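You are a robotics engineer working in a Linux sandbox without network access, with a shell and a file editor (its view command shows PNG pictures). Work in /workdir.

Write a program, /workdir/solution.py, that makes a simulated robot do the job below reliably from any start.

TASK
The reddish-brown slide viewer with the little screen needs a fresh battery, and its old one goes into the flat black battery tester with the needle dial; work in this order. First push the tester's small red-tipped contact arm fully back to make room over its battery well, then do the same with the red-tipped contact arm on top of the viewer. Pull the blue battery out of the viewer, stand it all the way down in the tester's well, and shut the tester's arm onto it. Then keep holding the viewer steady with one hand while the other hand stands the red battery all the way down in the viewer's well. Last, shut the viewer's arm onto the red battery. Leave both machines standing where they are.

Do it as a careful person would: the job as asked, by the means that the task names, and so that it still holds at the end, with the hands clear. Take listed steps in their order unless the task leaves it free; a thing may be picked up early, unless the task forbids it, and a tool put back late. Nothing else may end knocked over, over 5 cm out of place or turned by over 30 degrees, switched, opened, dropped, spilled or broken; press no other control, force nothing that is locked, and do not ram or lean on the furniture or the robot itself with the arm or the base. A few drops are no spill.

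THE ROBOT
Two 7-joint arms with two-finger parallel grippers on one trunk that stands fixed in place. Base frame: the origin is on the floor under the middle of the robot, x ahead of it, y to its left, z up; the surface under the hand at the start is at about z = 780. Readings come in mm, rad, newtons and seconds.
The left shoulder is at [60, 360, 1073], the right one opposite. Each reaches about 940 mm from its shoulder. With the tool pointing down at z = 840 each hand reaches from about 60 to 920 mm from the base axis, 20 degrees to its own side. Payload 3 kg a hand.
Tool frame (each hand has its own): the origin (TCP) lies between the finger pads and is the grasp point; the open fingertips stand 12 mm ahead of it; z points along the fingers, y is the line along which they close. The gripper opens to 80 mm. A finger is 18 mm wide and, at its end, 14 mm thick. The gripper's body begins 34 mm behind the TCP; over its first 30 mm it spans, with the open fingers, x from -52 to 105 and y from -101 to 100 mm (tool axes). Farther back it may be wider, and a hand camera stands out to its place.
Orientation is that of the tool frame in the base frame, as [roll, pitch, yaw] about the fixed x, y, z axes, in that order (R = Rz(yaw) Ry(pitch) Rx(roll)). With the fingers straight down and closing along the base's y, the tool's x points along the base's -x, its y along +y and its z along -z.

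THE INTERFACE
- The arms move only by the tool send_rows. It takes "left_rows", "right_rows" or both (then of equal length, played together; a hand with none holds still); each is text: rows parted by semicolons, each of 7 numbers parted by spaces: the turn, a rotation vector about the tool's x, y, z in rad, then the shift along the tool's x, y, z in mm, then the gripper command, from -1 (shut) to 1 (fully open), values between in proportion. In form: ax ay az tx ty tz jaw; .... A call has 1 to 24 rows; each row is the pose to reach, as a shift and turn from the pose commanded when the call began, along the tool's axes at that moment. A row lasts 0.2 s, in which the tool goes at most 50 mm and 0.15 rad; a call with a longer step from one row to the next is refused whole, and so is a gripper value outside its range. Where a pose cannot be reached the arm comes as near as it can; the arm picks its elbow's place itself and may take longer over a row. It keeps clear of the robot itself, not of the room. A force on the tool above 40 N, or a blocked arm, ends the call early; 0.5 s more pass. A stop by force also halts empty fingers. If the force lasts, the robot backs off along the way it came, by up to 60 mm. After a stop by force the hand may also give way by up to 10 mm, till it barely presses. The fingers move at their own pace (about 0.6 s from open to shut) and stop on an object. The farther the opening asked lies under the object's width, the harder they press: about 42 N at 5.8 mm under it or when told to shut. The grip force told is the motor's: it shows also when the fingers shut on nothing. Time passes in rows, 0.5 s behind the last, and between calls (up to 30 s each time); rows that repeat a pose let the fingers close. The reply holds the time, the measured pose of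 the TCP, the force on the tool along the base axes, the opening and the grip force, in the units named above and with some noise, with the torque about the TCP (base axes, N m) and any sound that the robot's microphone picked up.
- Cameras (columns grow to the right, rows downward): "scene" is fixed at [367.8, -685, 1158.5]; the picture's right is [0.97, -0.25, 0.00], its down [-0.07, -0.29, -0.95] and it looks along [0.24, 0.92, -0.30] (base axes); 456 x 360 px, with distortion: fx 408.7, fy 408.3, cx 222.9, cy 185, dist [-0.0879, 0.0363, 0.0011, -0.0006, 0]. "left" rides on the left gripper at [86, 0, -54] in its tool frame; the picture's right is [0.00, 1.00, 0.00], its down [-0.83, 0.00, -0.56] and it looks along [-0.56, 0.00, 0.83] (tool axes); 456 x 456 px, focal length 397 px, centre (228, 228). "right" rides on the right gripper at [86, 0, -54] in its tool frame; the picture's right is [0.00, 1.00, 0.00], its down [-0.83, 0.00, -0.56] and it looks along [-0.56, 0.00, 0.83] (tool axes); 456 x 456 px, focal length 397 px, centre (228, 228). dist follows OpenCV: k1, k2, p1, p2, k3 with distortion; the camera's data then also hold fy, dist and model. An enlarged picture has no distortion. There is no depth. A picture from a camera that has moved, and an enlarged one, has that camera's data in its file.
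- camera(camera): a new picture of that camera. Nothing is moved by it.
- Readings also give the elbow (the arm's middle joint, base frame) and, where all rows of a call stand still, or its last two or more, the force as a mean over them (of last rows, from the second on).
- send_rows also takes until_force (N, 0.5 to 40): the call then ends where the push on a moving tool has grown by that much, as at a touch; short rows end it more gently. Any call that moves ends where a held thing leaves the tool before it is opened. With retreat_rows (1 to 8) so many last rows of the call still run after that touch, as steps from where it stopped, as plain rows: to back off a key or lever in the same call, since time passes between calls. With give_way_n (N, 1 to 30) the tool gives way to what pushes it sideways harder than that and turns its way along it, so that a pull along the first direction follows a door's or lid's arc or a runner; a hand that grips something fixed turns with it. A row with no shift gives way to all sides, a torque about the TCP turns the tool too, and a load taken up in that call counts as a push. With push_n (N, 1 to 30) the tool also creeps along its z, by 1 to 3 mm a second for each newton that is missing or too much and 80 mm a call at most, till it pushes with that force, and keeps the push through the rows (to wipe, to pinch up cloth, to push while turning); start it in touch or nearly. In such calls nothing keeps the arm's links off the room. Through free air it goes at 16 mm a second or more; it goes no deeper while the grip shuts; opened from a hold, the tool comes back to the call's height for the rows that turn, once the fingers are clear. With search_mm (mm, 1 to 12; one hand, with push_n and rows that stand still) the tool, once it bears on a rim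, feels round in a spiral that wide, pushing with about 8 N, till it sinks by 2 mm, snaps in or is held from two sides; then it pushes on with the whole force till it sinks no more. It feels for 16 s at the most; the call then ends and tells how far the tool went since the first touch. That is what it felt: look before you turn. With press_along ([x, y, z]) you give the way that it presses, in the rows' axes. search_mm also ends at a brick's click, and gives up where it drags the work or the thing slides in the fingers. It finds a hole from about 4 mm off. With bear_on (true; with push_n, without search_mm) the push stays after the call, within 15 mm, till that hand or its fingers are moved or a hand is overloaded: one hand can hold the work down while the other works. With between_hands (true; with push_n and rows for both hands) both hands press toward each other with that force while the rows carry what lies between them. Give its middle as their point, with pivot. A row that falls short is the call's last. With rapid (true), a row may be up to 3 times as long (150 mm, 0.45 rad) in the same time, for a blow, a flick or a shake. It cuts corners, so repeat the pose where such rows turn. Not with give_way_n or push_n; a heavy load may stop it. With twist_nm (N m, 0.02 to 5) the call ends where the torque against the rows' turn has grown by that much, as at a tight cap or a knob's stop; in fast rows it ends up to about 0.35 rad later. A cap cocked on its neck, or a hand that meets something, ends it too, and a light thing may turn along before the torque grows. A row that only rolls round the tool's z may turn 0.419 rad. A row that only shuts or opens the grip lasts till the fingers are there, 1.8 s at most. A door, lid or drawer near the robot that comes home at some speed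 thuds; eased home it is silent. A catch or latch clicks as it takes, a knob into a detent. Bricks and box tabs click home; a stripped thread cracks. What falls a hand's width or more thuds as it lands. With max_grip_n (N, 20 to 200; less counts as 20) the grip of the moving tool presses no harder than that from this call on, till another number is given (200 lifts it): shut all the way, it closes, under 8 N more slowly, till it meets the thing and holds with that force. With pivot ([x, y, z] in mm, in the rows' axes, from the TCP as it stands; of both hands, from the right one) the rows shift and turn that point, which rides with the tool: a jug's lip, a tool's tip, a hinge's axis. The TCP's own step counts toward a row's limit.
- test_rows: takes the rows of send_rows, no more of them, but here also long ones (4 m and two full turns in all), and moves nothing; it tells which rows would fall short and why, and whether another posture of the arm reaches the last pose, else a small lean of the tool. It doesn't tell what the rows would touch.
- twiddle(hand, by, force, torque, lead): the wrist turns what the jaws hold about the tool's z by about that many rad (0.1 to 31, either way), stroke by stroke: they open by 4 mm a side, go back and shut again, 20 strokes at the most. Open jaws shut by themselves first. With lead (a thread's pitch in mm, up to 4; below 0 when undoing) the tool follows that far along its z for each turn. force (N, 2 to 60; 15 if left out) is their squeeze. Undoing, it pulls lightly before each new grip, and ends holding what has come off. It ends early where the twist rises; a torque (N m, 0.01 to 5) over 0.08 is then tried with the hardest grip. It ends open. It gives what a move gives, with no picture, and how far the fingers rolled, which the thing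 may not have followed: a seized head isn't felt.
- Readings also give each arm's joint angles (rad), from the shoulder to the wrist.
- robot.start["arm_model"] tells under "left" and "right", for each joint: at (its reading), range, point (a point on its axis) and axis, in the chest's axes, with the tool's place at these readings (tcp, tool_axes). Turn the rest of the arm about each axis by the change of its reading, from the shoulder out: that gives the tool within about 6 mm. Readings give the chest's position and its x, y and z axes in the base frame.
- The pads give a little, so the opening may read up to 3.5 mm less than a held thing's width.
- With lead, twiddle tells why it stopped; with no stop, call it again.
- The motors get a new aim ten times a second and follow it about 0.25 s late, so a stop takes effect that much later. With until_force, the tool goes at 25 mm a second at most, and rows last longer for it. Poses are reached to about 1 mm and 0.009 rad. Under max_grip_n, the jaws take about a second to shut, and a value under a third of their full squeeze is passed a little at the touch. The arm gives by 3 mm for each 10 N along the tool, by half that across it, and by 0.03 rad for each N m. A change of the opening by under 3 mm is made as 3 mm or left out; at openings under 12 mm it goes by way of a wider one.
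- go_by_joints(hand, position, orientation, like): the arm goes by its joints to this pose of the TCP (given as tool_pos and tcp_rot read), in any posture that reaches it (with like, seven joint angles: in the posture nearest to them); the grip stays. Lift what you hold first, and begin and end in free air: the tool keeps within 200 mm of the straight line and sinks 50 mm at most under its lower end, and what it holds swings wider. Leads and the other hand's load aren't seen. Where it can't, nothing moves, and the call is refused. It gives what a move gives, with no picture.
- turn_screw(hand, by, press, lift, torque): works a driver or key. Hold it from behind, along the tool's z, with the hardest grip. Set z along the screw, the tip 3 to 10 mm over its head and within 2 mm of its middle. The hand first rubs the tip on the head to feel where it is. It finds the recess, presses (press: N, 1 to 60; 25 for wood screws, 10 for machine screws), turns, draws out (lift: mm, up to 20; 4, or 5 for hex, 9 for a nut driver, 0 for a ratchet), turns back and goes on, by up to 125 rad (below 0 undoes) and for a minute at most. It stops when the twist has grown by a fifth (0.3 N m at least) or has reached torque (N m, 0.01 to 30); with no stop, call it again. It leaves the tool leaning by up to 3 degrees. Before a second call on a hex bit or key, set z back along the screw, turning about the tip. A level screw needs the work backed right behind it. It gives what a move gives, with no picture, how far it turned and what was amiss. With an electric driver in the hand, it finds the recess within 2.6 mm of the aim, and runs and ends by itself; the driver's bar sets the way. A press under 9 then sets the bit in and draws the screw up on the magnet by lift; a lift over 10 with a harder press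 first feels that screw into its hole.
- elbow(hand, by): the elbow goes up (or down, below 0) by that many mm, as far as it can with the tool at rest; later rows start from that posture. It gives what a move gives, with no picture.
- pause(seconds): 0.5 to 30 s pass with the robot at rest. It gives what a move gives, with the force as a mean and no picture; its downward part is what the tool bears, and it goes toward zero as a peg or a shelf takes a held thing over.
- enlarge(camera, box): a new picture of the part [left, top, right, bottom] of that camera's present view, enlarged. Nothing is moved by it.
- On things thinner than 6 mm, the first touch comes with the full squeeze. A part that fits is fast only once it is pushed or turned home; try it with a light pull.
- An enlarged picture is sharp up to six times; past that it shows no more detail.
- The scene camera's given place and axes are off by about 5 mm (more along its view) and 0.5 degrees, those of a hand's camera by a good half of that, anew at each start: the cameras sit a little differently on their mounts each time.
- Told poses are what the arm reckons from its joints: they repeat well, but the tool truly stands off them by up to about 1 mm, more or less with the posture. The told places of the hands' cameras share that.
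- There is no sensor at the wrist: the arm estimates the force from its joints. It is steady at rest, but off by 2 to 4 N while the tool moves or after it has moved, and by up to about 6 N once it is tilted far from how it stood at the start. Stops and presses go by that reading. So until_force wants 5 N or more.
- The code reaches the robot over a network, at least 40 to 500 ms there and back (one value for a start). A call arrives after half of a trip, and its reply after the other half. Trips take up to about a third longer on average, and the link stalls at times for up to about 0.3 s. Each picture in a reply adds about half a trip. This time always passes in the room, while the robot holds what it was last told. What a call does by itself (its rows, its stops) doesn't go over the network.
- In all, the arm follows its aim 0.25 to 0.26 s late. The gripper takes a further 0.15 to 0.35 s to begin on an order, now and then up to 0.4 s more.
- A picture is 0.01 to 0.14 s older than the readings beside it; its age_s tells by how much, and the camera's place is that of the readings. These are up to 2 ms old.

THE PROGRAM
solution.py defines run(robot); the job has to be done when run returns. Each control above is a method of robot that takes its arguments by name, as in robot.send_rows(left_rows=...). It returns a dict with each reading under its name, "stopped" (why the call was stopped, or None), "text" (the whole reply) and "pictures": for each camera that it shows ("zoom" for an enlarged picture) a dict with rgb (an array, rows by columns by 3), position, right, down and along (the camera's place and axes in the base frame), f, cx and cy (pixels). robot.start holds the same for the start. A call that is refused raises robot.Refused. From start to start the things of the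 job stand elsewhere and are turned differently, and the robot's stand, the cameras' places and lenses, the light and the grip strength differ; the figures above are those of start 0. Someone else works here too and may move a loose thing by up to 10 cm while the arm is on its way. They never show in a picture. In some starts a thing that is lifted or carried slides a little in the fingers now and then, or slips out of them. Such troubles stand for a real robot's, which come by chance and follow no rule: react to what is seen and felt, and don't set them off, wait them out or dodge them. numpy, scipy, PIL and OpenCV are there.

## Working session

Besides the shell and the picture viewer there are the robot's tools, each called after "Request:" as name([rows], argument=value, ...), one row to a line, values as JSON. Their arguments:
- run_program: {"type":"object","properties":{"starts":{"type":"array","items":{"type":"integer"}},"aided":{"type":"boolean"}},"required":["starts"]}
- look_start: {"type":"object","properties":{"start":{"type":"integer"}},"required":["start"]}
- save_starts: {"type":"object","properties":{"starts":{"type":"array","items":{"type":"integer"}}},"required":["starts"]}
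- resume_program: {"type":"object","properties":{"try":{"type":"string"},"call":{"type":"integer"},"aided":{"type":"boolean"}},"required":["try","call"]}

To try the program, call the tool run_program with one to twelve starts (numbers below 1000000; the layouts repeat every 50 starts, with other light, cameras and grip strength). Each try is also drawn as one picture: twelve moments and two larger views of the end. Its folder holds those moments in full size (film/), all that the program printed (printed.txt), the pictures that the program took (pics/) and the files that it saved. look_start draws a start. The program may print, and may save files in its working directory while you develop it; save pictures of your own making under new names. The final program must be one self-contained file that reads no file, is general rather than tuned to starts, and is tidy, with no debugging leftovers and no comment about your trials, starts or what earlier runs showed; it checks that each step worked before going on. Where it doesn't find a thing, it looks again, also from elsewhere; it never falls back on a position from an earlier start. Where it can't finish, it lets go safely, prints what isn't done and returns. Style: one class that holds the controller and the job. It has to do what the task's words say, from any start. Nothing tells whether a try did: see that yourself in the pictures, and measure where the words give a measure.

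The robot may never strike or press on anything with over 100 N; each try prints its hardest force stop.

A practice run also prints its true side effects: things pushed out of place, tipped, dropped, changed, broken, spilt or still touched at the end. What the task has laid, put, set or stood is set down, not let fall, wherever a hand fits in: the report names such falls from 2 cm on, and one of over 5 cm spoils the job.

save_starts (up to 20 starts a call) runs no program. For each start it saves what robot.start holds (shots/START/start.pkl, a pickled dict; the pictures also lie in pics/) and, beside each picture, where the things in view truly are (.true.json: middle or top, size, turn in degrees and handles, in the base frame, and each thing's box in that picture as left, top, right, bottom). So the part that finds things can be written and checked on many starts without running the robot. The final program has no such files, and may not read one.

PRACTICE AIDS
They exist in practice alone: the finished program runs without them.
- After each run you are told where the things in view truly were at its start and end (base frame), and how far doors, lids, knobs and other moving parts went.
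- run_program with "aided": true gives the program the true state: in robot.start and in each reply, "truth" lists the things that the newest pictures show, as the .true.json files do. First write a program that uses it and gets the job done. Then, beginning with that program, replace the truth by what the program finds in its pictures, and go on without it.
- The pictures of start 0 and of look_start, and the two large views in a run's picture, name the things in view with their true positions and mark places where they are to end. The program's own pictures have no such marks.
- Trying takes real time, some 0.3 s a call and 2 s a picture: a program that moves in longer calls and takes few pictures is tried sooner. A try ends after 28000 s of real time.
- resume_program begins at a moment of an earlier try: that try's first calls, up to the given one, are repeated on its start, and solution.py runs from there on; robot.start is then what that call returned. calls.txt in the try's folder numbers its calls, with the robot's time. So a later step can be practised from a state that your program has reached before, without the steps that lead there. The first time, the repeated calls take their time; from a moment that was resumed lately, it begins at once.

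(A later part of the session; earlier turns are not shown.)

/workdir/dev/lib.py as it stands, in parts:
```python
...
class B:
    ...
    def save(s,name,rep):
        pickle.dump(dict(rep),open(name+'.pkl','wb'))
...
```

Request:
run_program(starts=[240,241,242,243,244,245,246,247,248,249,227,233])

```text
start 240: the program ran to its end; ended at 309 s after 140 calls; force stops 0; side effects: none; picture: runs/032_start240/film.png
truly, at the start (base frame, mm): tester contact arm middle [577.0, 140.0, 846.0], turned to -0.0 degrees (shut 0.0, open 100.0); viewer contact arm middle [696.0, -214.0, 877.0], turned to 1.8 degrees (shut 0.0, open 100.0); battery middle [703.0, -214.0, 850.0], turned 96.0 degrees; tester well top [585.0, 140.0, 795.0], turned -90.0 degrees; slide viewer middle [682.0, -175.0, 827.0], turned -84.0 degrees; battery middle [499.0, 78.0, 805.0], turned 158.0 degrees; viewer battery well top [703.0, -214.0, 825.0], turned -84.0 degrees; test key middle [560.0, 202.0, 824.0], slid to -0.0 (shut 0.0, open 4.0); battery tester middle [580.0, 180.0, 812.0], turned -90.0 degrees; old statement middle [722.0, 160.0, 780.0], turned -92.0 degrees; book plate middle [722.0, 335.0, 780.0], turned -88.0 degrees; viewer switch middle [635.0, -218.0, 816.0], turned to 0.0 degrees (shut 0.0, open 60.0); seed envelope middle [850.0, 160.0, 780.0], turned -89.0 degrees; record card middle [850.0, 335.0, 780.0], turned -90.0 degrees; rechargeable battery middle [800.0, -340.0, 805.0], turned -71.0 degrees; rechargeable battery middle [800.0, -385.0, 805.0], turned -180.0 degrees
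truly, at the end (base frame, mm): tester contact arm middle [578.0, 141.0, 847.0], turned to 1.4 degrees (shut 0.0, open 100.0); viewer contact arm middle [696.0, -213.0, 877.0], turned to 1.4 degrees (shut 0.0, open 100.0); battery middle [585.0, 141.0, 820.0], turned 78.0 degrees; tester well top [585.0, 141.0, 795.0], turned -90.0 degrees; slide viewer middle [682.0, -174.0, 827.0], turned -84.0 degrees; battery middle [703.0, -214.0, 850.0], turned -59.0 degrees; viewer battery well top [703.0, -213.0, 825.0], turned -84.0 degrees; stamp pad middle [550.0, 550.0, 787.0], turned 90.0 degrees; test key middle [561.0, 203.0, 824.0], slid to -0.0 (shut 0.0, open 4.0); viewer switch middle [635.0, -217.0, 816.0], turned to 0.0 degrees (shut 0.0, open 60.0); battery tester middle [581.0, 181.0, 812.0], turned -90.0 degrees
truly, parts that move: tester contact arm turns from 0 (shut) to 100 (open) degrees: -0 at the start, -0 to 100 on the way, 1.4 at the end; viewer contact arm turns from 0 (shut) to 100 (open) degrees: 1.8 at the start, 1.2 to 100 on the way, 1.4 at the end; test key slides from 0 (shut) to 4 (open) mm: -0 at the start, -0 to -0 on the way, -0 at the end; viewer switch turns from 0 (shut) to 60 (open) degrees: 0 at the start, 0 to 0 on the way, 0 at the end; tare key slides from 0 (shut) to 4 (open) mm: -0 at the start, -0 to -0 on the way, -0 at the end; repeat switch slides from 0 (shut) to 30 (open) mm: 0 at the start, 0 to 0 on the way, 0 at the end

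start 241: the program ran to its end; ended at 274 s after 131 calls; force stops 0; side effects: none; picture: runs/032_start241/film.png
truly, at the start (base frame, mm): tester contact arm middle [577.0, 90.0, 846.0], turned to -0.0 degrees (shut 0.0, open 100.0); viewer contact arm middle [694.0, -277.0, 877.0], turned to 1.8 degrees (shut 0.0, open 100.0); battery middle [701.0, -278.0, 850.0], turned 80.0 degrees; tester well top [585.0, 90.0, 795.0], turned -90.0 degrees; slide viewer middle [691.0, -234.0, 827.0], turned -100.0 degrees; battery middle [486.0, 160.0, 805.0], turned -139.0 degrees; viewer battery well top [701.0, -278.0, 825.0], turned -100.0 degrees; test key middle [560.0, 152.0, 824.0], slid to -0.0 (shut 0.0, open 4.0); battery tester middle [580.0, 130.0, 812.0], turned -90.0 degrees; viewer switch middle [634.0, -264.0, 816.0], turned to 0.0 degrees (shut 0.0, open 60.0); old statement middle [722.0, 110.0, 780.0], turned -92.0 degrees; rechargeable battery middle [800.0, -390.0, 805.0], turned -71.0 degrees; rechargeable battery middle [800.0, -435.0, 805.0], turned -180.0 degrees; book plate middle [722.0, 285.0, 780.0], turned -88.0 degrees; battery middle [800.0, -480.0, 805.0], turned -157.0 degrees; sorting table left drawer middle [611.0, 257.0, 683.0], slid to 0.0 (shut 0.0, open 288.0)
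truly, at the end (base frame, mm): tester contact arm middle [578.0, 91.0, 847.0], turned to 1.3 degrees (shut 0.0, open 100.0); viewer contact arm middle [695.0, -277.0, 877.0], turned to 1.5 degrees (shut 0.0, open 100.0); battery middle [585.0, 91.0, 820.0], turned 95.0 degrees; tester well top [586.0, 91.0, 795.0], turned -90.0 degrees; slide viewer middle [692.0, -235.0, 827.0], turned -99.0 degrees; battery middle [702.0, -278.0, 850.0], turned 16.0 degrees; viewer battery well top [703.0, -278.0, 825.0], turned -99.0 degrees; stamp pad middle [550.0, 500.0, 787.0], turned 90.0 degrees; viewer switch middle [635.0, -265.0, 816.0], turned to 0.0 degrees (shut 0.0, open 60.0); test key middle [560.0, 152.0, 824.0], slid to -0.0 (shut 0.0, open 4.0)
truly, parts that move: tester contact arm turns from 0 (shut) to 100 (open) degrees: -0 at the start, -0 to 100 on the way, 1.3 at the end; viewer contact arm turns from 0 (shut) to 100 (open) degrees: 1.8 at the start, 1.1 to 100 on the way, 1.5 at the end; test key slides from 0 (shut) to 4 (open) mm: -0 at the start, -0 to -0 on the way, -0 at the end; viewer switch turns from 0 (shut) to 60 (open) degrees: 0 at the start, 0 to 0 on the way, 0 at the end; sorting table left drawer slides from 0 (shut) to 288 (open) mm: 0 at the start, 0 to 0 on the way, 0 at the end; sorting table middle drawer slides from 0 (shut) to 288 (open) mm: 0 at the start, 0 to 0 on the way, 0 at the end; tare key slides from 0 (shut) to 4 (open) mm: -0 at the start, -0 to -0 on the way, -0 at the end; desk stapler lever turns from 0 (shut) to 36 (open) degrees: -0 at the start, -0 to -0 on the way, -0 at the end

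start 242: the program ran to its end; ended at 285 s after 156 calls; force stops 0; side effects: none; picture: runs/032_start242/film.png
truly, at the start (base frame, mm): tester contact arm middle [577.0, 140.0, 846.0], turned to -0.0 degrees (shut 0.0, open 100.0); viewer contact arm middle [791.0, 10.0, 877.0], turned to 1.8 degrees (shut 0.0, open 100.0); battery middle [793.0, 17.0, 850.0], turned 165.0 degrees; tester well top [585.0, 140.0, 795.0], turned -90.0 degrees; slide viewer middle [749.0, 11.0, 827.0], turned -15.0 degrees; battery middle [645.0, 41.0, 805.0], turned 10.0 degrees; viewer battery well top [793.0, 17.0, 825.0], turned -15.0 degrees; test key middle [560.0, 202.0, 824.0], slid to -0.0 (shut 0.0, open 4.0); battery tester middle [580.0, 180.0, 812.0], turned -90.0 degrees; viewer switch middle [773.0, -49.0, 816.0], turned to 0.0 degrees (shut 0.0, open 60.0); book plate middle [722.0, 335.0, 780.0], turned -88.0 degrees; tare key middle [702.0, 486.0, 805.0], slid to -0.0 (shut 0.0, open 4.0); stamp pad middle [550.0, 550.0, 787.0], turned 90.0 degrees; old statement middle [722.0, 160.0, 780.0], turned -92.0 degrees; rechargeable battery middle [800.0, -340.0, 805.0], turned -71.0 degrees; rubber stamp middle [875.0, -120.0, 819.0], turned -90.0 degrees
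truly, at the end (base frame, mm): tester contact arm middle [579.0, 141.0, 847.0], turned to 1.4 degrees (shut 0.0, open 100.0); viewer contact arm middle [792.0, 12.0, 877.0], turned to 1.5 degrees (shut 0.0, open 100.0); battery middle [588.0, 142.0, 820.0], turned 62.0 degrees; tester well top [587.0, 141.0, 795.0], turned -89.0 degrees; slide viewer middle [750.0, 12.0, 827.0], turned -14.0 degrees; battery middle [795.0, 19.0, 850.0], turned 172.0 degrees; viewer battery well top [794.0, 19.0, 825.0], turned -14.0 degrees; stamp pad middle [550.0, 550.0, 787.0], turned 90.0 degrees; test key middle [561.0, 202.0, 824.0], slid to -0.0 (shut 0.0, open 4.0); tare key middle [702.0, 486.0, 805.0], slid to -0.0 (shut 0.0, open 4.0); battery tester middle [581.0, 181.0, 812.0], turned -89.0 degrees
truly, parts that move: tester contact arm turns from 0 (shut) to 100 (open) degrees: -0 at the start, -0 to 100 on the way, 1.4 at the end; viewer contact arm turns from 0 (shut) to 100 (open) degrees: 1.8 at the start, 1.1 to 100 on the way, 1.5 at the end; test key slides from 0 (shut) to 4 (open) mm: -0 at the start, -0 to -0 on the way, -0 at the end; viewer switch turns from 0 (shut) to 60 (open) degrees: 0 at the start, 0 to 0 on the way, 0 at the end; tare key slides from 0 (shut) to 4 (open) mm: -0 at the start, -0 to -0 on the way, -0 at the end; desk stapler lever turns from 0 (shut) to 36 (open) degrees: -0 at the start, -0 to -0 on the way, -0 at the end

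start 243: the program ran to its end; ended at 330 s after 151 calls; force stops 0; side effects: none; picture: runs/032_start243/film.png
truly, at the start (base frame, mm): tester contact arm middle [577.0, 140.0, 846.0], turned to -0.0 degrees (shut 0.0, open 100.0); viewer contact arm middle [677.0, 1.0, 877.0], turned to 1.8 degrees (shut 0.0, open 100.0); battery middle [678.0, 9.0, 850.0], turned 173.0 degrees; tester well top [585.0, 140.0, 795.0], turned -90.0 degrees; slide viewer middle [635.0, -4.0, 827.0], turned -7.0 degrees; battery middle [445.0, 79.0, 805.0], turned 145.0 degrees; viewer battery well top [678.0, 9.0, 825.0], turned -7.0 degrees; test key middle [560.0, 202.0, 824.0], slid to -0.0 (shut 0.0, open 4.0); battery tester middle [580.0, 180.0, 812.0], turned -90.0 degrees; viewer switch middle [668.0, -59.0, 816.0], turned to 0.0 degrees (shut 0.0, open 60.0); book plate middle [722.0, 335.0, 780.0], turned -88.0 degrees; tare key middle [702.0, 486.0, 805.0], slid to -0.0 (shut 0.0, open 4.0); stamp pad middle [550.0, 550.0, 787.0], turned 90.0 degrees; old statement middle [722.0, 160.0, 780.0], turned -92.0 degrees
truly, at the end (base frame, mm): tester contact arm middle [582.0, 139.0, 847.0], turned to 1.7 degrees (shut 0.0, open 100.0); viewer contact arm middle [678.0, 4.0, 877.0], turned to 1.6 degrees (shut 0.0, open 100.0); battery middle [591.0, 138.0, 820.0], turned 94.0 degrees; tester well top [590.0, 139.0, 795.0], turned -87.0 degrees; slide viewer middle [636.0, -2.0, 827.0], turned -5.0 degrees; battery middle [679.0, 11.0, 850.0], turned 105.0 degrees; viewer battery well top [678.0, 12.0, 825.0], turned -5.0 degrees; stamp pad middle [550.0, 550.0, 787.0], turned 90.0 degrees; test key middle [562.0, 200.0, 824.0],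 slid to -0.0 (shut 0.0, open 4.0); tare key middle [702.0, 486.0, 805.0], slid to -0.0 (shut 0.0, open 4.0)
truly, parts that move: tester contact arm turns from 0 (shut) to 100 (open) degrees: -0 at the start, -0 to 100 on the way, 1.7 at the end; viewer contact arm turns from 0 (shut) to 100 (open) degrees: 1.8 at the start, 1.1 to 100 on the way, 1.6 at the end; test key slides from 0 (shut) to 4 (open) mm: -0 at the start, -0 to -0 on the way, -0 at the end; viewer switch turns from 0 (shut) to 60 (open) degrees: 0 at the start, 0 to 0 on the way, 0 at the end; tare key slides from 0 (shut) to 4 (open) mm: -0 at the start, -0 to -0 on the way, -0 at the end; seal press lever turns from 0 (shut) to 36 (open) degrees: -0 at the start, -0 to -0 on the way, -0 at the end

start 244: the program ran to its end; ended at 237 s after 130 calls; force stops 0; side effects: none; picture: runs/032_start244/film.png
truly, at the start (base frame, mm): tester contact arm middle [577.0, 90.0, 846.0], turned to -0.0 degrees (shut 0.0, open 100.0); viewer contact arm middle [506.0, -169.0, 877.0], turned to 1.8 degrees (shut 0.0, open 100.0); battery middle [514.0, -168.0, 850.0], turned 99.0 degrees; tester well top [585.0, 90.0, 795.0], turned -90.0 degrees; slide viewer middle [490.0, -130.0, 827.0], turned -81.0 degrees; battery middle [622.0, -189.0, 805.0], turned -36.0 degrees; viewer battery well top [514.0, -168.0, 825.0], turned -81.0 degrees; viewer switch middle [445.0, -177.0, 816.0], turned to 0.0 degrees (shut 0.0, open 60.0); test key middle [560.0, 152.0, 824.0], slid to -0.0 (shut 0.0, open 4.0); battery tester middle [580.0, 130.0, 812.0], turned -90.0 degrees; old statement middle [722.0, 110.0, 780.0], turned -92.0 degrees; book plate middle [722.0, 285.0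, 780.0], turned -88.0 degrees; sorting table middle drawer middle [611.0, -250.0, 683.0], slid to 0.0 (shut 0.0, open 288.0); rechargeable battery middle [800.0, -390.0, 805.0], turned -71.0 degrees; rechargeable battery middle [800.0, -435.0, 805.0], turned -180.0 degrees; tare key middle [702.0, 436.0, 805.0], slid to -0.0 (shut 0.0, open 4.0)
truly, at the end (base frame, mm): tester contact arm middle [577.0, 92.0, 847.0], turned to 1.4 degrees (shut 0.0, open 100.0); viewer contact arm middle [507.0, -169.0, 877.0], turned to 1.4 degrees (shut 0.0, open 100.0); battery middle [585.0, 92.0, 820.0], turned 75.0 degrees; tester well top [585.0, 92.0, 795.0], turned -90.0 degrees; slide viewer middle [491.0, -130.0, 827.0], turned -81.0 degrees; battery middle [514.0, -169.0, 850.0], turned 129.0 degrees; viewer battery well top [514.0, -168.0, 825.0], turned -81.0 degrees; stamp pad middle [550.0, 500.0, 787.0], turned 90.0 degrees; viewer switch middle [446.0, -177.0, 816.0], turned to 0.0 degrees (shut 0.0, open 60.0); tare key middle [702.0, 436.0, 805.0], slid to -0.0 (shut 0.0, open 4.0); test key middle [560.0, 154.0, 824.0], slid to -0.0 (shut 0.0, open 4.0)
truly, parts that move: tester contact arm turns from 0 (shut) to 100 (open) degrees: -0 at the start, -0 to 100 on the way, 1.4 at the end; viewer contact arm turns from 0 (shut) to 100 (open) degrees: 1.8 at the start, 1.2 to 100 on the way, 1.4 at the end; viewer switch turns from 0 (shut) to 60 (open) degrees: 0 at the start, 0 to 0 on the way, 0 at the end; test key slides from 0 (shut) to 4 (open) mm: -0 at the start, -0 to -0 on the way, -0 at the end; sorting table middle drawer slides from 0 (shut) to 288 (open) mm: 0 at the start, 0 to 0 on the way, 0 at the end; tare key slides from 0 (shut) to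 4 (open) mm: -0 at the start, -0 to -0 on the way, -0 at the end; sorting table left drawer slides from 0 (shut) to 288 (open) mm: 0 at the start, 0 to 0 on the way, 0 at the end

start 245: the program ran to its end; ended at 260 s after 141 calls; force stops 0; side effects: none; picture: runs/032_start245/film.png
truly, at the start (base frame, mm): tester contact arm middle [627.0, 190.0, 846.0], turned to -0.0 degrees (shut 0.0, open 100.0); viewer contact arm middle [691.0, -135.0, 877.0], turned to 1.8 degrees (shut 0.0, open 100.0); battery middle [697.0, -131.0, 850.0], turned 127.0 degrees; tester well top [635.0, 190.0, 795.0], turned -90.0 degrees; slide viewer middle [659.0, -108.0, 827.0], turned -53.0 degrees; battery middle [465.0, -64.0, 805.0], turned -38.0 degrees; viewer battery well top [697.0, -131.0, 825.0], turned -53.0 degrees; test key middle [610.0, 252.0, 824.0], slid to -0.0 (shut 0.0, open 4.0); battery tester middle [630.0, 230.0, 812.0], turned -90.0 degrees; viewer switch middle [641.0, -171.0, 816.0], turned to 0.0 degrees (shut 0.0, open 60.0); old statement middle [772.0, 210.0, 780.0], turned -92.0 degrees; book plate middle [772.0, 385.0, 780.0], turned -88.0 degrees; tare key middle [752.0, 536.0, 805.0], slid to -0.0 (shut 0.0, open 4.0); rechargeable battery middle [850.0, -335.0, 805.0], turned -180.0 degrees; rechargeable battery middle [850.0, -290.0, 805.0], turned -71.0 degrees; battery middle [850.0, -380.0, 805.0], turned -157.0 degrees
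truly, at the end (base frame, mm): tester contact arm middle [631.0, 190.0, 847.0], turned to 1.3 degrees (shut 0.0, open 100.0); viewer contact arm middle [693.0, -134.0, 877.0], turned to 1.6 degrees (shut 0.0, open 100.0); battery middle [637.0, 190.0, 820.0], turned 80.0 degrees; tester well top [638.0, 190.0, 795.0], turned -88.0 degrees; slide viewer middle [660.0, -108.0, 827.0], turned -52.0 degrees; battery middle [699.0, -128.0, 850.0], turned 144.0 degrees; viewer battery well top [699.0, -129.0, 825.0], turned -52.0 degrees; stamp pad middle [600.0, 600.0, 787.0], turned 90.0 degrees; battery tester middle [632.0, 230.0, 812.0], turned -88.0 degrees
truly, parts that move: tester contact arm turns from 0 (shut) to 100 (open) degrees: -0 at the start, -0 to 100 on the way, 1.3 at the end; viewer contact arm turns from 0 (shut) to 100 (open) degrees: 1.8 at the start, 1.1 to 100 on the way, 1.6 at the end; test key slides from 0 (shut) to 4 (open) mm: -0 at the start, -0 to -0 on the way, -0 at the end; viewer switch turns from 0 (shut) to 60 (open) degrees: 0 at the start, 0 to 0 on the way, 0 at the end; tare key slides from 0 (shut) to 4 (open) mm: -0 at the start, -0 to -0 on the way, -0 at the end; seal press lever turns from 0 (shut) to 36 (open) degrees: -0 at the start, -0 to -0 on the way, -0 at the end

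start 246: the program ran to its end; ended at 268 s after 131 calls; force stops 0; side effects: none; picture: runs/032_start246/film.png
truly, at the start (base frame, mm): tester contact arm middle [577.0, 140.0, 846.0], turned to -0.0 degrees (shut 0.0, open 100.0); viewer contact arm middle [686.0, -182.0, 877.0], turned to 1.8 degrees (shut 0.0, open 100.0); battery middle [690.0, -189.0, 850.0], turned 34.0 degrees; tester well top [585.0, 140.0, 795.0], turned -90.0 degrees; slide viewer middle [714.0, -151.0, 827.0], turned -146.0 degrees; battery middle [432.0, 62.0, 805.0], turned 108.0 degrees; viewer battery well top [690.0, -188.0, 825.0], turned -146.0 degrees; test key middle [560.0, 202.0, 824.0], slid to -0.0 (shut 0.0, open 4.0); battery tester middle [580.0, 180.0, 812.0], turned -90.0 degrees; viewer switch middle [653.0, -130.0, 816.0], turned to 0.0 degrees (shut 0.0, open 60.0); rechargeable battery middle [800.0, -340.0, 805.0], turned -71.0 degrees; old statement middle [722.0, 160.0, 780.0], turned -92.0 degrees; rechargeable battery middle [800.0, -385.0, 805.0], turned -180.0 degrees; book plate middle [722.0, 335.0, 780.0], turned -88.0 degrees; battery middle [800.0, -430.0, 805.0], turned -157.0 degrees; staple strip middle [865.0, -265.0, 783.0], turned -83.0 degrees
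truly, at the end (base frame, mm): tester contact arm middle [579.0, 140.0, 847.0], turned to 1.5 degrees (shut 0.0, open 100.0); viewer contact arm middle [687.0, -183.0, 877.0], turned to 1.5 degrees (shut 0.0, open 100.0); battery middle [586.0, 140.0, 820.0], turned 85.0 degrees; tester well top [586.0, 140.0, 795.0], turned -89.0 degrees; slide viewer middle [715.0, -152.0, 827.0], turned -146.0 degrees; battery middle [691.0, -189.0, 850.0], turned 173.0 degrees; viewer battery well top [691.0, -189.0, 825.0], turned -146.0 degrees; stamp pad middle [550.0, 550.0, 787.0], turned 90.0 degrees; test key middle [561.0, 202.0, 824.0], slid to -0.0 (shut 0.0, open 4.0); battery tester middle [581.0, 180.0, 812.0], turned -89.0 degrees
truly, parts that move: tester contact arm turns from 0 (shut) to 100 (open) degrees: -0 at the start, -0 to 100 on the way, 1.5 at the end; viewer contact arm turns from 0 (shut) to 100 (open) degrees: 1.8 at the start, 1 to 100 on the way, 1.5 at the end; test key slides from 0 (shut) to 4 (open) mm: -0 at the start, -0 to -0 on the way, -0 at the end; viewer switch turns from 0 (shut) to 60 (open) degrees: 0 at the start, 0 to 0 on the way, 0 at the end; tare key slides from 0 (shut) to 4 (open) mm: -0 at the start, -0 to -0 on the way, -0 at the end; seal press lever turns from 0 (shut) to 36 (open) degrees: -0 at the start, -0 to -0 on the way, -0 at the end

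start 247: the program ran to its end; ended at 254 s after 148 calls; force stops 0; side effects: none; picture: runs/032_start247/film.png
truly, at the start (base frame, mm): tester contact arm middle [627.0, 190.0, 846.0], turned to -0.0 degrees (shut 0.0, open 100.0); viewer contact arm middle [623.0, -111.0, 877.0], turned to 1.8 degrees (shut 0.0, open 100.0); battery middle [629.0, -106.0, 850.0], turned 133.0 degrees; tester well top [635.0, 190.0, 795.0], turned -90.0 degrees; slide viewer middle [588.0, -88.0, 827.0], turned -47.0 degrees; battery middle [591.0, 17.0, 805.0], turned 66.0 degrees; viewer battery well top [628.0, -106.0, 825.0], turned -47.0 degrees; viewer switch middle [577.0, -152.0, 816.0], turned to 0.0 degrees (shut 0.0, open 60.0); test key middle [610.0, 252.0, 824.0], slid to -0.0 (shut 0.0, open 4.0); battery tester middle [630.0, 230.0, 812.0], turned -90.0 degrees; rechargeable battery middle [850.0, -290.0, 805.0], turned -71.0 degrees; rechargeable battery middle [850.0, -335.0, 805.0], turned -180.0 degrees
truly, at the end (base frame, mm): tester contact arm middle [627.0, 191.0, 847.0], turned to 1.6 degrees (shut 0.0, open 100.0); viewer contact arm middle [623.0, -111.0, 877.0], turned to 1.5 degrees (shut 0.0, open 100.0); battery middle [634.0, 192.0, 820.0], turned 84.0 degrees; tester well top [635.0, 191.0, 795.0], turned -90.0 degrees; slide viewer middle [588.0, -88.0, 827.0], turned -47.0 degrees; battery middle [628.0, -105.0, 850.0], turned -76.0 degrees; viewer battery well top [629.0, -106.0, 825.0], turned -47.0 degrees; stamp pad middle [600.0, 600.0, 787.0], turned 90.0 degrees; test key middle [610.0, 253.0, 824.0], slid to -0.0 (shut 0.0, open 4.0); battery tester middle [630.0, 231.0, 812.0], turned -90.0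 degrees
truly, parts that move: tester contact arm turns from 0 (shut) to 100 (open) degrees: -0 at the start, -0 to 100 on the way, 1.6 at the end; viewer contact arm turns from 0 (shut) to 100 (open) degrees: 1.8 at the start, 1.1 to 100 on the way, 1.5 at the end; viewer switch turns from 0 (shut) to 60 (open) degrees: 0 at the start, 0 to 0 on the way, 0 at the end; test key slides from 0 (shut) to 4 (open) mm: -0 at the start, -0 to -0 on the way, -0 at the end; tare key slides from 0 (shut) to 4 (open) mm: -0 at the start, -0 to -0 on the way, -0 at the end

start 248: the program ran to its end; ended at 289 s after 155 calls; force stops 0; side effects: none; picture: runs/032_start248/film.png
truly, at the start (base frame, mm): tester contact arm middle [577.0, 90.0, 846.0], turned to -0.0 degrees (shut 0.0, open 100.0); viewer contact arm middle [623.0, -308.0, 877.0], turned to 1.8 degrees (shut 0.0, open 100.0); battery middle [622.0, -300.0, 850.0], turned -167.0 degrees; tester well top [585.0, 90.0, 795.0], turned -90.0 degrees; slide viewer middle [585.0, -327.0, 827.0], turned 13.0 degrees; battery middle [650.0, 28.0, 805.0], turned -62.0 degrees; viewer battery well top [621.0, -300.0, 825.0], turned 13.0 degrees; viewer switch middle [635.0, -368.0, 816.0], turned to 0.0 degrees (shut 0.0, open 60.0); stamp pad middle [550.0, 500.0, 787.0], turned 90.0 degrees; rechargeable battery middle [800.0, -390.0, 805.0], turned -71.0 degrees; rechargeable battery middle [800.0, -435.0, 805.0], turned -180.0 degrees; battery middle [800.0, -480.0, 805.0], turned -157.0 degrees
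truly, at the end (base frame, mm): tester contact arm middle [577.0, 96.0, 847.0], turned to 1.4 degrees (shut 0.0, open 100.0); viewer contact arm middle [624.0, -310.0, 877.0], turned to 1.5 degrees (shut 0.0, open 100.0); battery middle [585.0, 95.0, 820.0], turned 67.0 degrees; tester well top [585.0, 96.0, 795.0], turned -92.0 degrees; slide viewer middle [587.0, -330.0, 827.0], turned 14.0 degrees; battery middle [623.0, -302.0, 850.0], turned -62.0 degrees; viewer battery well top [623.0, -303.0, 825.0], turned 14.0 degrees; stamp pad middle [550.0, 500.0, 787.0], turned 90.0 degrees; viewer switch middle [637.0, -370.0, 816.0], turned to 0.0 degrees (shut 0.0, open 60.0); tare key middle [702.0, 436.0, 805.0], slid to -0.0 (shut 0.0, open 4.0); test key middle [561.0, 159.0, 824.0], slid to -0.0 (shut 0.0, open 4.0)
truly, parts that move: tester contact arm turns from 0 (shut) to 100 (open) degrees: -0 at the start, -0 to 100 on the way, 1.4 at the end; viewer contact arm turns from 0 (shut) to 100 (open) degrees: 1.8 at the start, 1.3 to 100 on the way, 1.5 at the end; viewer switch turns from 0 (shut) to 60 (open) degrees: 0 at the start, 0 to 0 on the way, 0 at the end; test key slides from 0 (shut) to 4 (open) mm: -0 at the start, -0 to -0 on the way, -0 at the end; tare key slides from 0 (shut) to 4 (open) mm: -0 at the start, -0 to -0 on the way, -0 at the end; desk stapler lever turns from 0 (shut) to 36 (open) degrees: -0 at the start, -0 to -0 on the way, -0 at the end; coin counter switch slides from 0 (shut) to 25 (open) mm: 0 at the start, 0 to 0 on the way, 0 at the end; number wheel turns from 0 (shut) to 270 (open) degrees: 0 at the start, 0 to 0 on the way, 0 at the end

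start 249: the program ran to its end; ended at 272 s after 138 calls; force stops 0; side effects: none; picture: runs/032_start249/film.png
truly, at the start (base frame, mm): tester contact arm middle [577.0, 140.0, 846.0], turned to -0.0 degrees (shut 0.0, open 100.0); viewer contact arm middle [665.0, -190.0, 877.0], turned to 1.8 degrees (shut 0.0, open 100.0); battery middle [673.0, -187.0, 850.0], turned 109.0 degrees; tester well top [585.0, 140.0, 795.0], turned -90.0 degrees; slide viewer middle [643.0, -154.0, 827.0], turned -71.0 degrees; battery middle [493.0, 254.0, 805.0], turned 138.0 degrees; viewer battery well top [673.0, -187.0, 825.0], turned -71.0 degrees; test key middle [560.0, 202.0, 824.0], slid to -0.0 (shut 0.0, open 4.0); viewer switch middle [607.0, -207.0, 816.0], turned to 0.0 degrees (shut 0.0, open 60.0); battery tester middle [580.0, 180.0, 812.0], turned -90.0 degrees; book plate middle [722.0, 335.0, 780.0], turned -88.0 degrees; old statement middle [722.0, 160.0, 780.0], turned -92.0 degrees; tare key middle [702.0, 486.0, 805.0], slid to -0.0 (shut 0.0, open 4.0); rechargeable battery middle [800.0, -340.0, 805.0], turned -71.0 degrees; rechargeable battery middle [800.0, -385.0, 805.0], turned -180.0 degrees; record card middle [850.0, 335.0, 780.0], turned -90.0 degrees
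truly, at the end (base frame, mm): tester contact arm middle [578.0, 142.0, 847.0], turned to 1.3 degrees (shut 0.0, open 100.0); viewer contact arm middle [665.0, -188.0, 877.0], turned to 1.5 degrees (shut 0.0, open 100.0); battery middle [585.0, 141.0, 820.0], turned 79.0 degrees; tester well top [585.0, 142.0, 795.0], turned -90.0 degrees; slide viewer middle [642.0, -152.0, 827.0], turned -71.0 degrees; battery middle [673.0, -185.0, 850.0], turned 59.0 degrees; viewer battery well top [672.0, -185.0, 825.0], turned -71.0 degrees; stamp pad middle [550.0, 550.0, 787.0], turned 90.0 degrees; test key middle [560.0, 204.0, 824.0], slid to -0.0 (shut 0.0, open 4.0); tare key middle [702.0, 486.0, 805.0], slid to -0.0 (shut 0.0, open 4.0); viewer switch middle [606.0, -206.0, 816.0], turned to 0.0 degrees (shut 0.0, open 60.0); battery tester middle [580.0, 182.0, 812.0], turned -90.0 degrees
truly, parts that move: tester contact arm turns from 0 (shut) to 100 (open) degrees: -0 at the start, -0 to 100 on the way, 1.3 at the end; viewer contact arm turns from 0 (shut) to 100 (open) degrees: 1.8 at the start, 1.1 to 100 on the way, 1.5 at the end; test key slides from 0 (shut) to 4 (open) mm: -0 at the start, -0 to -0 on the way, -0 at the end; viewer switch turns from 0 (shut) to 60 (open) degrees: 0 at the start, 0 to 0 on the way, 0 at the end; tare key slides from 0 (shut) to 4 (open) mm: -0 at the start, -0 to -0 on the way, -0 at the end

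start 227: the program ran to its end; ended at 241 s after 141 calls; force stops 0; side effects: none; picture: runs/032_start227/film.png
truly, at the start (base frame, mm): tester contact arm middle [577.0, 90.0, 846.0], turned to -0.0 degrees (shut 0.0, open 100.0); viewer contact arm middle [586.0, -265.0, 877.0], turned to 1.8 degrees (shut 0.0, open 100.0); battery middle [586.0, -273.0, 850.0], turned 0.0 degrees; tester well top [585.0, 90.0, 795.0], turned -90.0 degrees; slide viewer middle [627.0, -255.0, 827.0], turned 180.0 degrees; battery middle [431.0, 189.0, 805.0], turned -149.0 degrees; viewer battery well top [586.0, -273.0, 825.0], turned 180.0 degrees; test key middle [560.0, 152.0, 824.0], slid to -0.0 (shut 0.0, open 4.0); battery tester middle [580.0, 130.0, 812.0], turned -90.0 degrees; viewer switch middle [588.0, -204.0, 816.0], turned to 0.0 degrees (shut 0.0, open 60.0); old statement middle [722.0, 110.0, 780.0], turned -92.0 degrees; book plate middle [722.0, 285.0, 780.0], turned -88.0 degrees; sorting table left drawer middle [611.0, 257.0, 683.0], slid to 0.0 (shut 0.0, open 288.0)
truly, at the end (base frame, mm): tester contact arm middle [578.0, 93.0, 847.0], turned to 1.4 degrees (shut 0.0, open 100.0); viewer contact arm middle [586.0, -266.0, 877.0], turned to 1.4 degrees (shut 0.0, open 100.0); battery middle [587.0, 93.0, 820.0], turned 90.0 degrees; tester well top [586.0, 93.0, 795.0], turned -90.0 degrees; slide viewer middle [627.0, -256.0, 827.0], turned -180.0 degrees; battery middle [587.0, -274.0, 850.0], turned -113.0 degrees; viewer battery well top [586.0, -273.0, 825.0], turned -180.0 degrees; stamp pad middle [550.0, 500.0, 787.0], turned 90.0 degrees; tare key middle [702.0, 436.0, 805.0], slid to -0.0 (shut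 0.0, open 4.0); viewer switch middle [588.0, -204.0, 816.0], turned to 0.0 degrees (shut 0.0, open 60.0); test key middle [561.0, 155.0, 824.0], slid to -0.0 (shut 0.0, open 4.0)
truly, parts that move: tester contact arm turns from 0 (shut) to 100 (open) degrees: -0 at the start, -0 to 100 on the way, 1.4 at the end; viewer contact arm turns from 0 (shut) to 100 (open) degrees: 1.8 at the start, 0.7 to 100 on the way, 1.4 at the end; test key slides from 0 (shut) to 4 (open) mm: -0 at the start, -0 to -0 on the way, -0 at the end; viewer switch turns from 0 (shut) to 60 (open) degrees: 0 at the start, 0 to 0 on the way, 0 at the end; sorting table left drawer slides from 0 (shut) to 288 (open) mm: 0 at the start, 0 to 0 on the way, 0 at the end; tare key slides from 0 (shut) to 4 (open) mm: -0 at the start, -0 to -0 on the way, -0 at the end; repeat switch slides from 0 (shut) to 30 (open) mm: 0 at the start, 0 to 0 on the way, 0 at the end; desk stapler lever turns from 0 (shut) to 36 (open) degrees: -0 at the start, -0 to -0 on the way, -0 at the end

start 233: the program ran to its end; ended at 319 s after 142 calls; force stops 0; side effects: none; picture: runs/032_start233/film.png
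truly, at the start (base frame, mm): tester contact arm middle [577.0, 140.0, 846.0], turned to -0.0 degrees (shut 0.0, open 100.0); viewer contact arm middle [719.0, -219.0, 877.0], turned to 1.8 degrees (shut 0.0, open 100.0); battery middle [718.0, -212.0, 850.0], turned -165.0 degrees; tester well top [585.0, 140.0, 795.0], turned -90.0 degrees; slide viewer middle [682.0, -240.0, 827.0], turned 15.0 degrees; battery middle [474.0, -38.0, 805.0], turned 167.0 degrees; viewer battery well top [717.0, -212.0, 825.0], turned 15.0 degrees; test key middle [560.0, 202.0, 824.0], slid to -0.0 (shut 0.0, open 4.0); battery tester middle [580.0, 180.0, 812.0], turned -90.0 degrees; viewer switch middle [733.0, -279.0, 816.0], turned to 0.0 degrees (shut 0.0, open 60.0); old statement middle [722.0, 160.0, 780.0], turned -92.0 degrees; book plate middle [722.0, 335.0, 780.0], turned -88.0 degrees; rechargeable battery middle [800.0, -340.0, 805.0], turned -71.0 degrees; rechargeable battery middle [800.0, -385.0, 805.0], turned -180.0 degrees; tare key middle [702.0, 486.0, 805.0], slid to -0.0 (shut 0.0, open 4.0); battery middle [800.0, -430.0, 805.0], turned -157.0 degrees
truly, at the end (base frame, mm): tester contact arm middle [580.0, 140.0, 847.0], turned to 1.6 degrees (shut 0.0, open 100.0); viewer contact arm middle [719.0, -216.0, 877.0], turned to 1.5 degrees (shut 0.0, open 100.0); battery middle [586.0, 141.0, 820.0], turned 65.0 degrees; tester well top [587.0, 141.0, 795.0], turned -89.0 degrees; slide viewer middle [683.0, -237.0, 827.0], turned 17.0 degrees; battery middle [717.0, -208.0, 850.0], turned 49.0 degrees; viewer battery well top [717.0, -208.0, 825.0], turned 17.0 degrees; stamp pad middle [550.0, 550.0, 787.0], turned 90.0 degrees; test key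 middle [561.0, 202.0, 824.0], slid to -0.0 (shut 0.0, open 4.0); tare key middle [702.0, 486.0, 805.0], slid to -0.0 (shut 0.0, open 4.0); battery tester middle [581.0, 181.0, 812.0], turned -89.0 degrees
truly, parts that move: tester contact arm turns from 0 (shut) to 100 (open) degrees: -0 at the start, -0 to 100 on the way, 1.6 at the end; viewer contact arm turns from 0 (shut) to 100 (open) degrees: 1.8 at the start, 1.3 to 100 on the way, 1.5 at the end; test key slides from 0 (shut) to 4 (open) mm: -0 at the start, -0 to -0 on the way, -0 at the end; viewer switch turns from 0 (shut) to 60 (open) degrees: 0 at the start, 0 to 0 on the way, 0 at the end; tare key slides from 0 (shut) to 4 (open) mm: -0 at the start, -0 to -0 on the way, -0 at the end; number wheel turns from 0 (shut) to 270 (open) degrees: 0 at the start, 0 to 0 on the way, 0 at the end; coin counter switch slides from 0 (shut) to 25 (open) mm: 0 at the start, 0 to 0 on the way, 0 at the end; desk stapler lever turns from 0 (shut) to 36 (open) degrees: -0 at the start, -0 to -0 on the way, -0 at the end
```

```bash
cd /workdir && for d in runs/032_start*; do echo "$d printed: [$(cat $d/printed.txt 2>/dev/null)] calls: $(wc -l < $d/calls.txt) pics: $(ls $d/pics/*.png | wc -l)"; done; head -30 runs/032_start242/calls.txt | cut -c1-200; cat dev/sheet.py
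```

```text
runs/032_start227 printed: [] calls: 141 pics: 42
runs/032_start233 printed: [] calls: 142 pics: 42
runs/032_start240 printed: [] calls: 140 pics: 43
runs/032_start241 printed: [] calls: 131 pics: 38
runs/032_start242 printed: [] calls: 152 pics: 42
runs/032_start243 printed: [] calls: 151 pics: 42
runs/032_start244 printed: [] calls: 130 pics: 39
runs/032_start245 printed: [] calls: 141 pics: 41
runs/032_start246 printed: [] calls: 131 pics: 41
runs/032_start247 printed: [] calls: 148 pics: 42
runs/032_start248 printed: [] calls: 155 pics: 47
runs/032_start249 printed: [] calls: 137 pics: 41
1 0.1 s camera
2 2.9 s camera
3 4.3 s camera
4 6.8 s camera
5 10.5 s go_by_joints
6 12.9 s go_by_joints
7 13.1 s camera
8 16.8 s go_by_joints
9 17.0 s camera
10 20.6 s go_by_joints
11 20.8 s camera
12 25.1 s go_by_joints
13 27.3 s go_by_joints
14 29.0 s go_by_joints
15 29.2 s camera
16 32.8 s go_by_joints
17 33.0 s camera
18 36.6 s go_by_joints
19 36.8 s camera
20 38.4 s go_by_joints
21 38.6 s camera
22 41.0 s send_rows
23 44.3 s go_by_joints
24 44.5 s camera
25 45.5 s send_rows
26 48.2 s send_rows
27 49.7 s send_rows
28 51.6 s send_rows
29 58.0 s go_by_joints
30 58.2 s camera
import sys,glob,os
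from PIL import Image,ImageDraw
run,out,size=sys.argv[1],sys.argv[2],int(sys.argv[3]);N=sys.argv[4:]
cols=max(1,1500//size);im=Image.new('RGB',(cols*size,-(-len(N)//cols)*size))
for i,n in enumerate(N):
    f=glob.glob(f'{run}/pics/{int(n):03d}_*.png')[0];p=Image.open(f).convert('RGB').resize((size,size),Image.LANCZOS)
    ImageDraw.Draw(p).text((4,4),os.path.basename(f),fill='yellow');im.paste(p,(i%cols*size,i//cols*size))
im.save(out)
```

View /workdir/runs/032_start242/film.png

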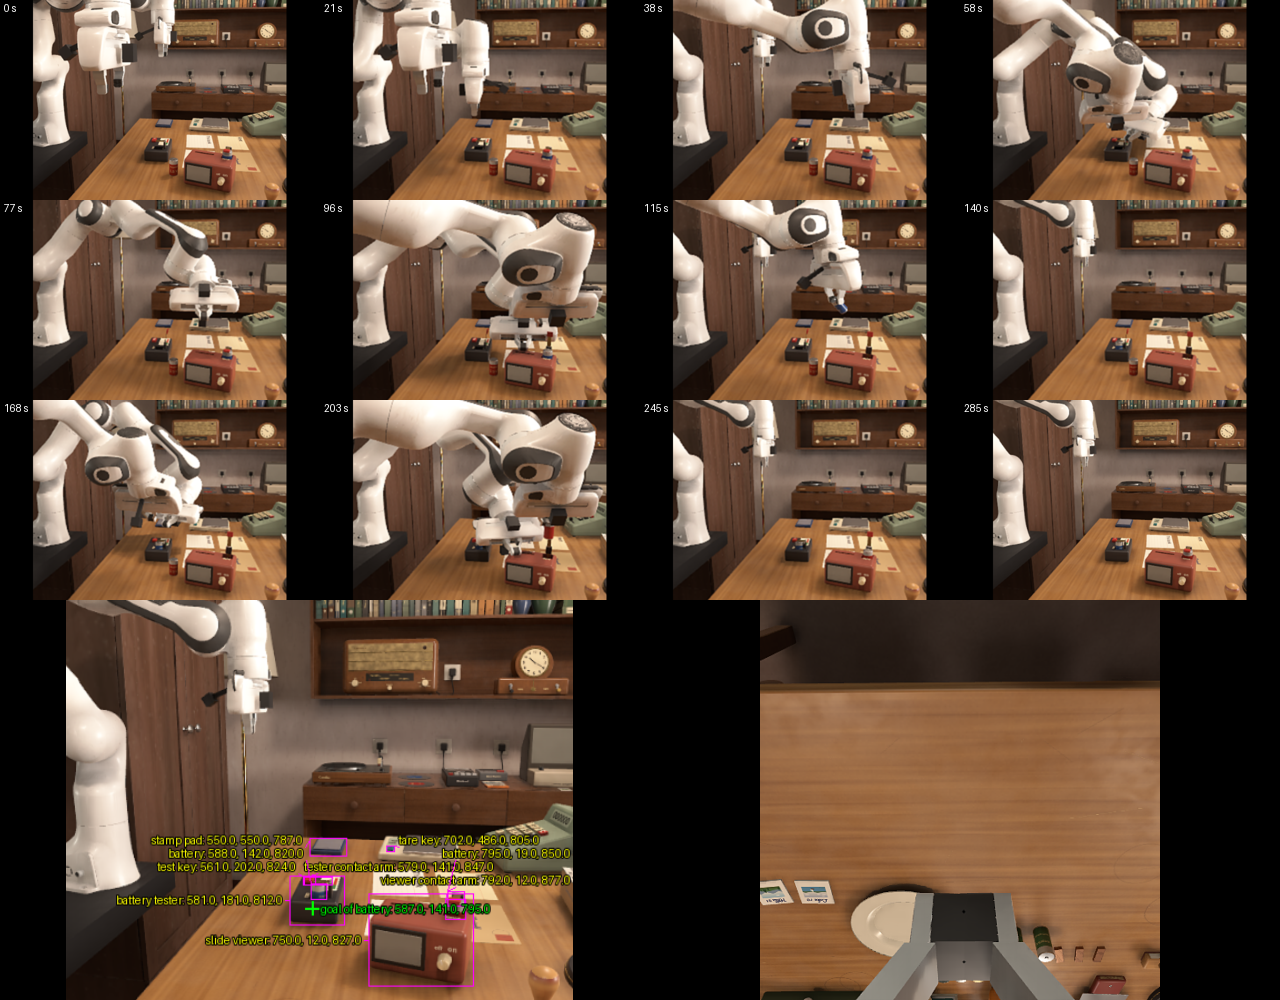

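```bash
cd /workdir && for d in runs/032_start*; do echo -n "${d##*start}: "; awk '{c=$4; printf "%s", (c=="camera"?"C":(c=="send_rows"?"r":(c=="go_by_joints"?"g":"?")))}' $d/calls.txt; echo; done; ls runs/032_start248/pics/*.png | sed 's/.*\///' | tr '\n' ' '; python3 dev/sheet.py runs/032_start248 /tmp/s248.png 250 $(seq 15 44)
```

```text
227: CCCggCgCgCgggCgCgCgCrgCrrrrgCrrrCrggCrrrggCrrrCrgggggCrrrrgCrrrrrgggCrCrrrCggCrrrrgCrrrCrgCrgCrCrCrrgggCrrrgCrCrrrCrgCrrrCrgCgCrrrgCrrrCrggCg
233: CCCCgCggCgCgCgggCgCgCgCrgCrrrrgCrrrCrggggCrrrgCrrrCrgCrrrrrgggggggCrCrrrCggCrrrrgCrrrCrgCrgCrCrCrrggggggCrrrCrCrCrCrrrCrgggggCrrrrgCrrrCrggCgg
240: CCCCgCgCggCgCgCgggCgCgCgCrgCrrrrgCrrrCrggggCrrrgCrrrCrggCrrrrgggCrrrrrgggCrCrrrCggCrrrrggCrrrCrgCrgCrCrCrrgggCrrrCrCrrrCrCggCrrrrgCrrrCrggCg
241: CCCggCgCgCgggCgCgCgCrgCrrrrgCrrrCrggggCrrrgCrrrCrggggCrrrrggCrrrrrggggCrCrrrCggCrrrrgCrrrCrggCrgCrCrCrrgggCrrrgCrCrrrCrggCrrrCrgCgg
242: CCCCggCgCgCgggCgCgCgCrgCrrrrgCrrrCrggggCrrrgCrrrCrgCrrrrrggggggCggCrCrrrCgggCrrrrgCrrrCrgCrggCrCrCrrggggggCrrrgCrgggCrrrCrCrrrCrrgggCrrrgCrrrCrgggggggCg
243: CCCCgCgCggCgCgCgggCgCgCgCrgCrrrrgCrrrCrgggggCrrrgCrrrCrggCrrrrgCrrrrrggggCrCrrrCrgggCrrrggCrrrCrgCrgggCrCrCrrgggggCrrrggCrCrrrCrrgggggCrrrgCrrrCrggggCg
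244: CCCCggCgCgCgggCgCgCgCrgCrrrrgCrrrCrggggCrrrgCrrrCrgCrrrrggCrrrrrggggCrCrrrCggCrrrrgCrrrCrgCrgCrCrCrrgggggCrrrCrCrrrCrgggCrrrCrggCg
245: CCCCgCggCgCgCgggCgCgCgCrgCrrrrgCrrrCrgggggCrrrgCrrrCrggCrrrrggCrrrrrggggCrCrrrCgggCrrrrggCrrrCrgCrgCrCrCrrggggCrrrCrCrrrCrgggCrrrrgCrrrCrgCgg
246: CCCCgCgCggCgCgCgggCgCgCgCrgCrrrrgCrrrCrggggCrrrgCrrrCrggCrrrrggCrrrrrggCrCrrrCggCrrrrggCrrrCrgCrgCrCrCrrgggCrrrCrCrrrCrggCrrrCrgCgg
247: CCCggCgCgCgggCgCgCgCrgCrrrrgCrrrCrggggCrrrgCrrrCrgggCrrrrgCrrrrrggggCrCrrrCgggCrrrrggCrrrCrgCrgCrCrCgCrCrCrrggggCrrrCrCrrrCrrgggggCrrrgCrrrCrgggggCg
248: CCgCgCCggCgCgCgggCgCgCgCrgCrrrrgCrrrCrgggggCrrrgCrrrCrgCrrrrgCrrrrrgggggCrCrrCggCrCrCgCrCrrrCggCrrrrgCrrrCrgCrgCrCrCrrgggggCrrrCrCrrrCrgggCrrrrgCrrrCrgCggg
249: CCCCgCgCggCgCgCgggCgCgCgCrgCrrrrgCrrrCrgggCrrrgCrrrCrggggCrrrrgggCrrrrrggggCrCrrrCggCrrrrgCrrrCrgCrggCrCrCrrggggCrrrgCrCrrrCrggCrrrCrgCgg
000_left.png 000_right.png 000_scene.png 001_left.png 002_right.png 005_right.png 007_left.png 009_left.png 013_left.png 016_left.png 018_left.png 023_right.png 026_right.png 028_right.png 031_right.png 035_left.png 042_right.png 047_right.png 056_left.png 062_right.png 068_right.png 072_left.png 079_right.png 093_right.png 095_right.png 099_right.png 102_right.png 105_right.png 107_right.png 109_right.png 112_right.png 116_right.png 120_left.png 127_right.png 132_right.png 135_right.png 139_right.png 141_right.png 143_right.png 152_left.png 157_right.png 159_right.png 164_right.png 169_left.png 176_right.png 181_right.png 184_right.png Traceback (most recent call last):
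  File "/workdir/dev/sheet.py", line 6, in <module>
    f=glob.glob(f'{run}/pics/{int(n):03d}_*.png')[0];p=Image.open(f).convert('RGB').resize((size,size),Image.LANCZOS)
      ~~~~~~~~~~~~~~~~~~~~~~~~~~~~~~~~~~~~~~~~~~~^^^
IndexError: list index out of range
```

View /tmp/s248.png

```text
The path /tmp/s248.png does not exist. Please provide a valid path.
```

```bash
cd /workdir && cat > dev/sheet2.py <<'E'
import sys,glob,os
from PIL import Image,ImageDraw
run,out,size,a,b=sys.argv[1],sys.argv[2],int(sys.argv[3]),int(sys.argv[4]),int(sys.argv[5])
F=sorted(glob.glob(f'{run}/pics/*.png'))[a:b or None]
cols=max(1,1500//size);im=Image.new('RGB',(cols*size,-(-len(F)//cols)*size))
for i,f in enumerate(F):
    p=Image.open(f).convert('RGB').resize((size,size),Image.LANCZOS)
    ImageDraw.Draw(p).text((4,4),os.path.basename(f),fill='yellow');im.paste(p,(i%cols*size,i//cols*size))
im.save(out)
E
python3 dev/sheet2.py runs/032_start248 /tmp/s248.png 250 21 45; python3 dev/sheet2.py runs/032_start247 /tmp/s247.png 250 18 42
```

```text
(no output)
```

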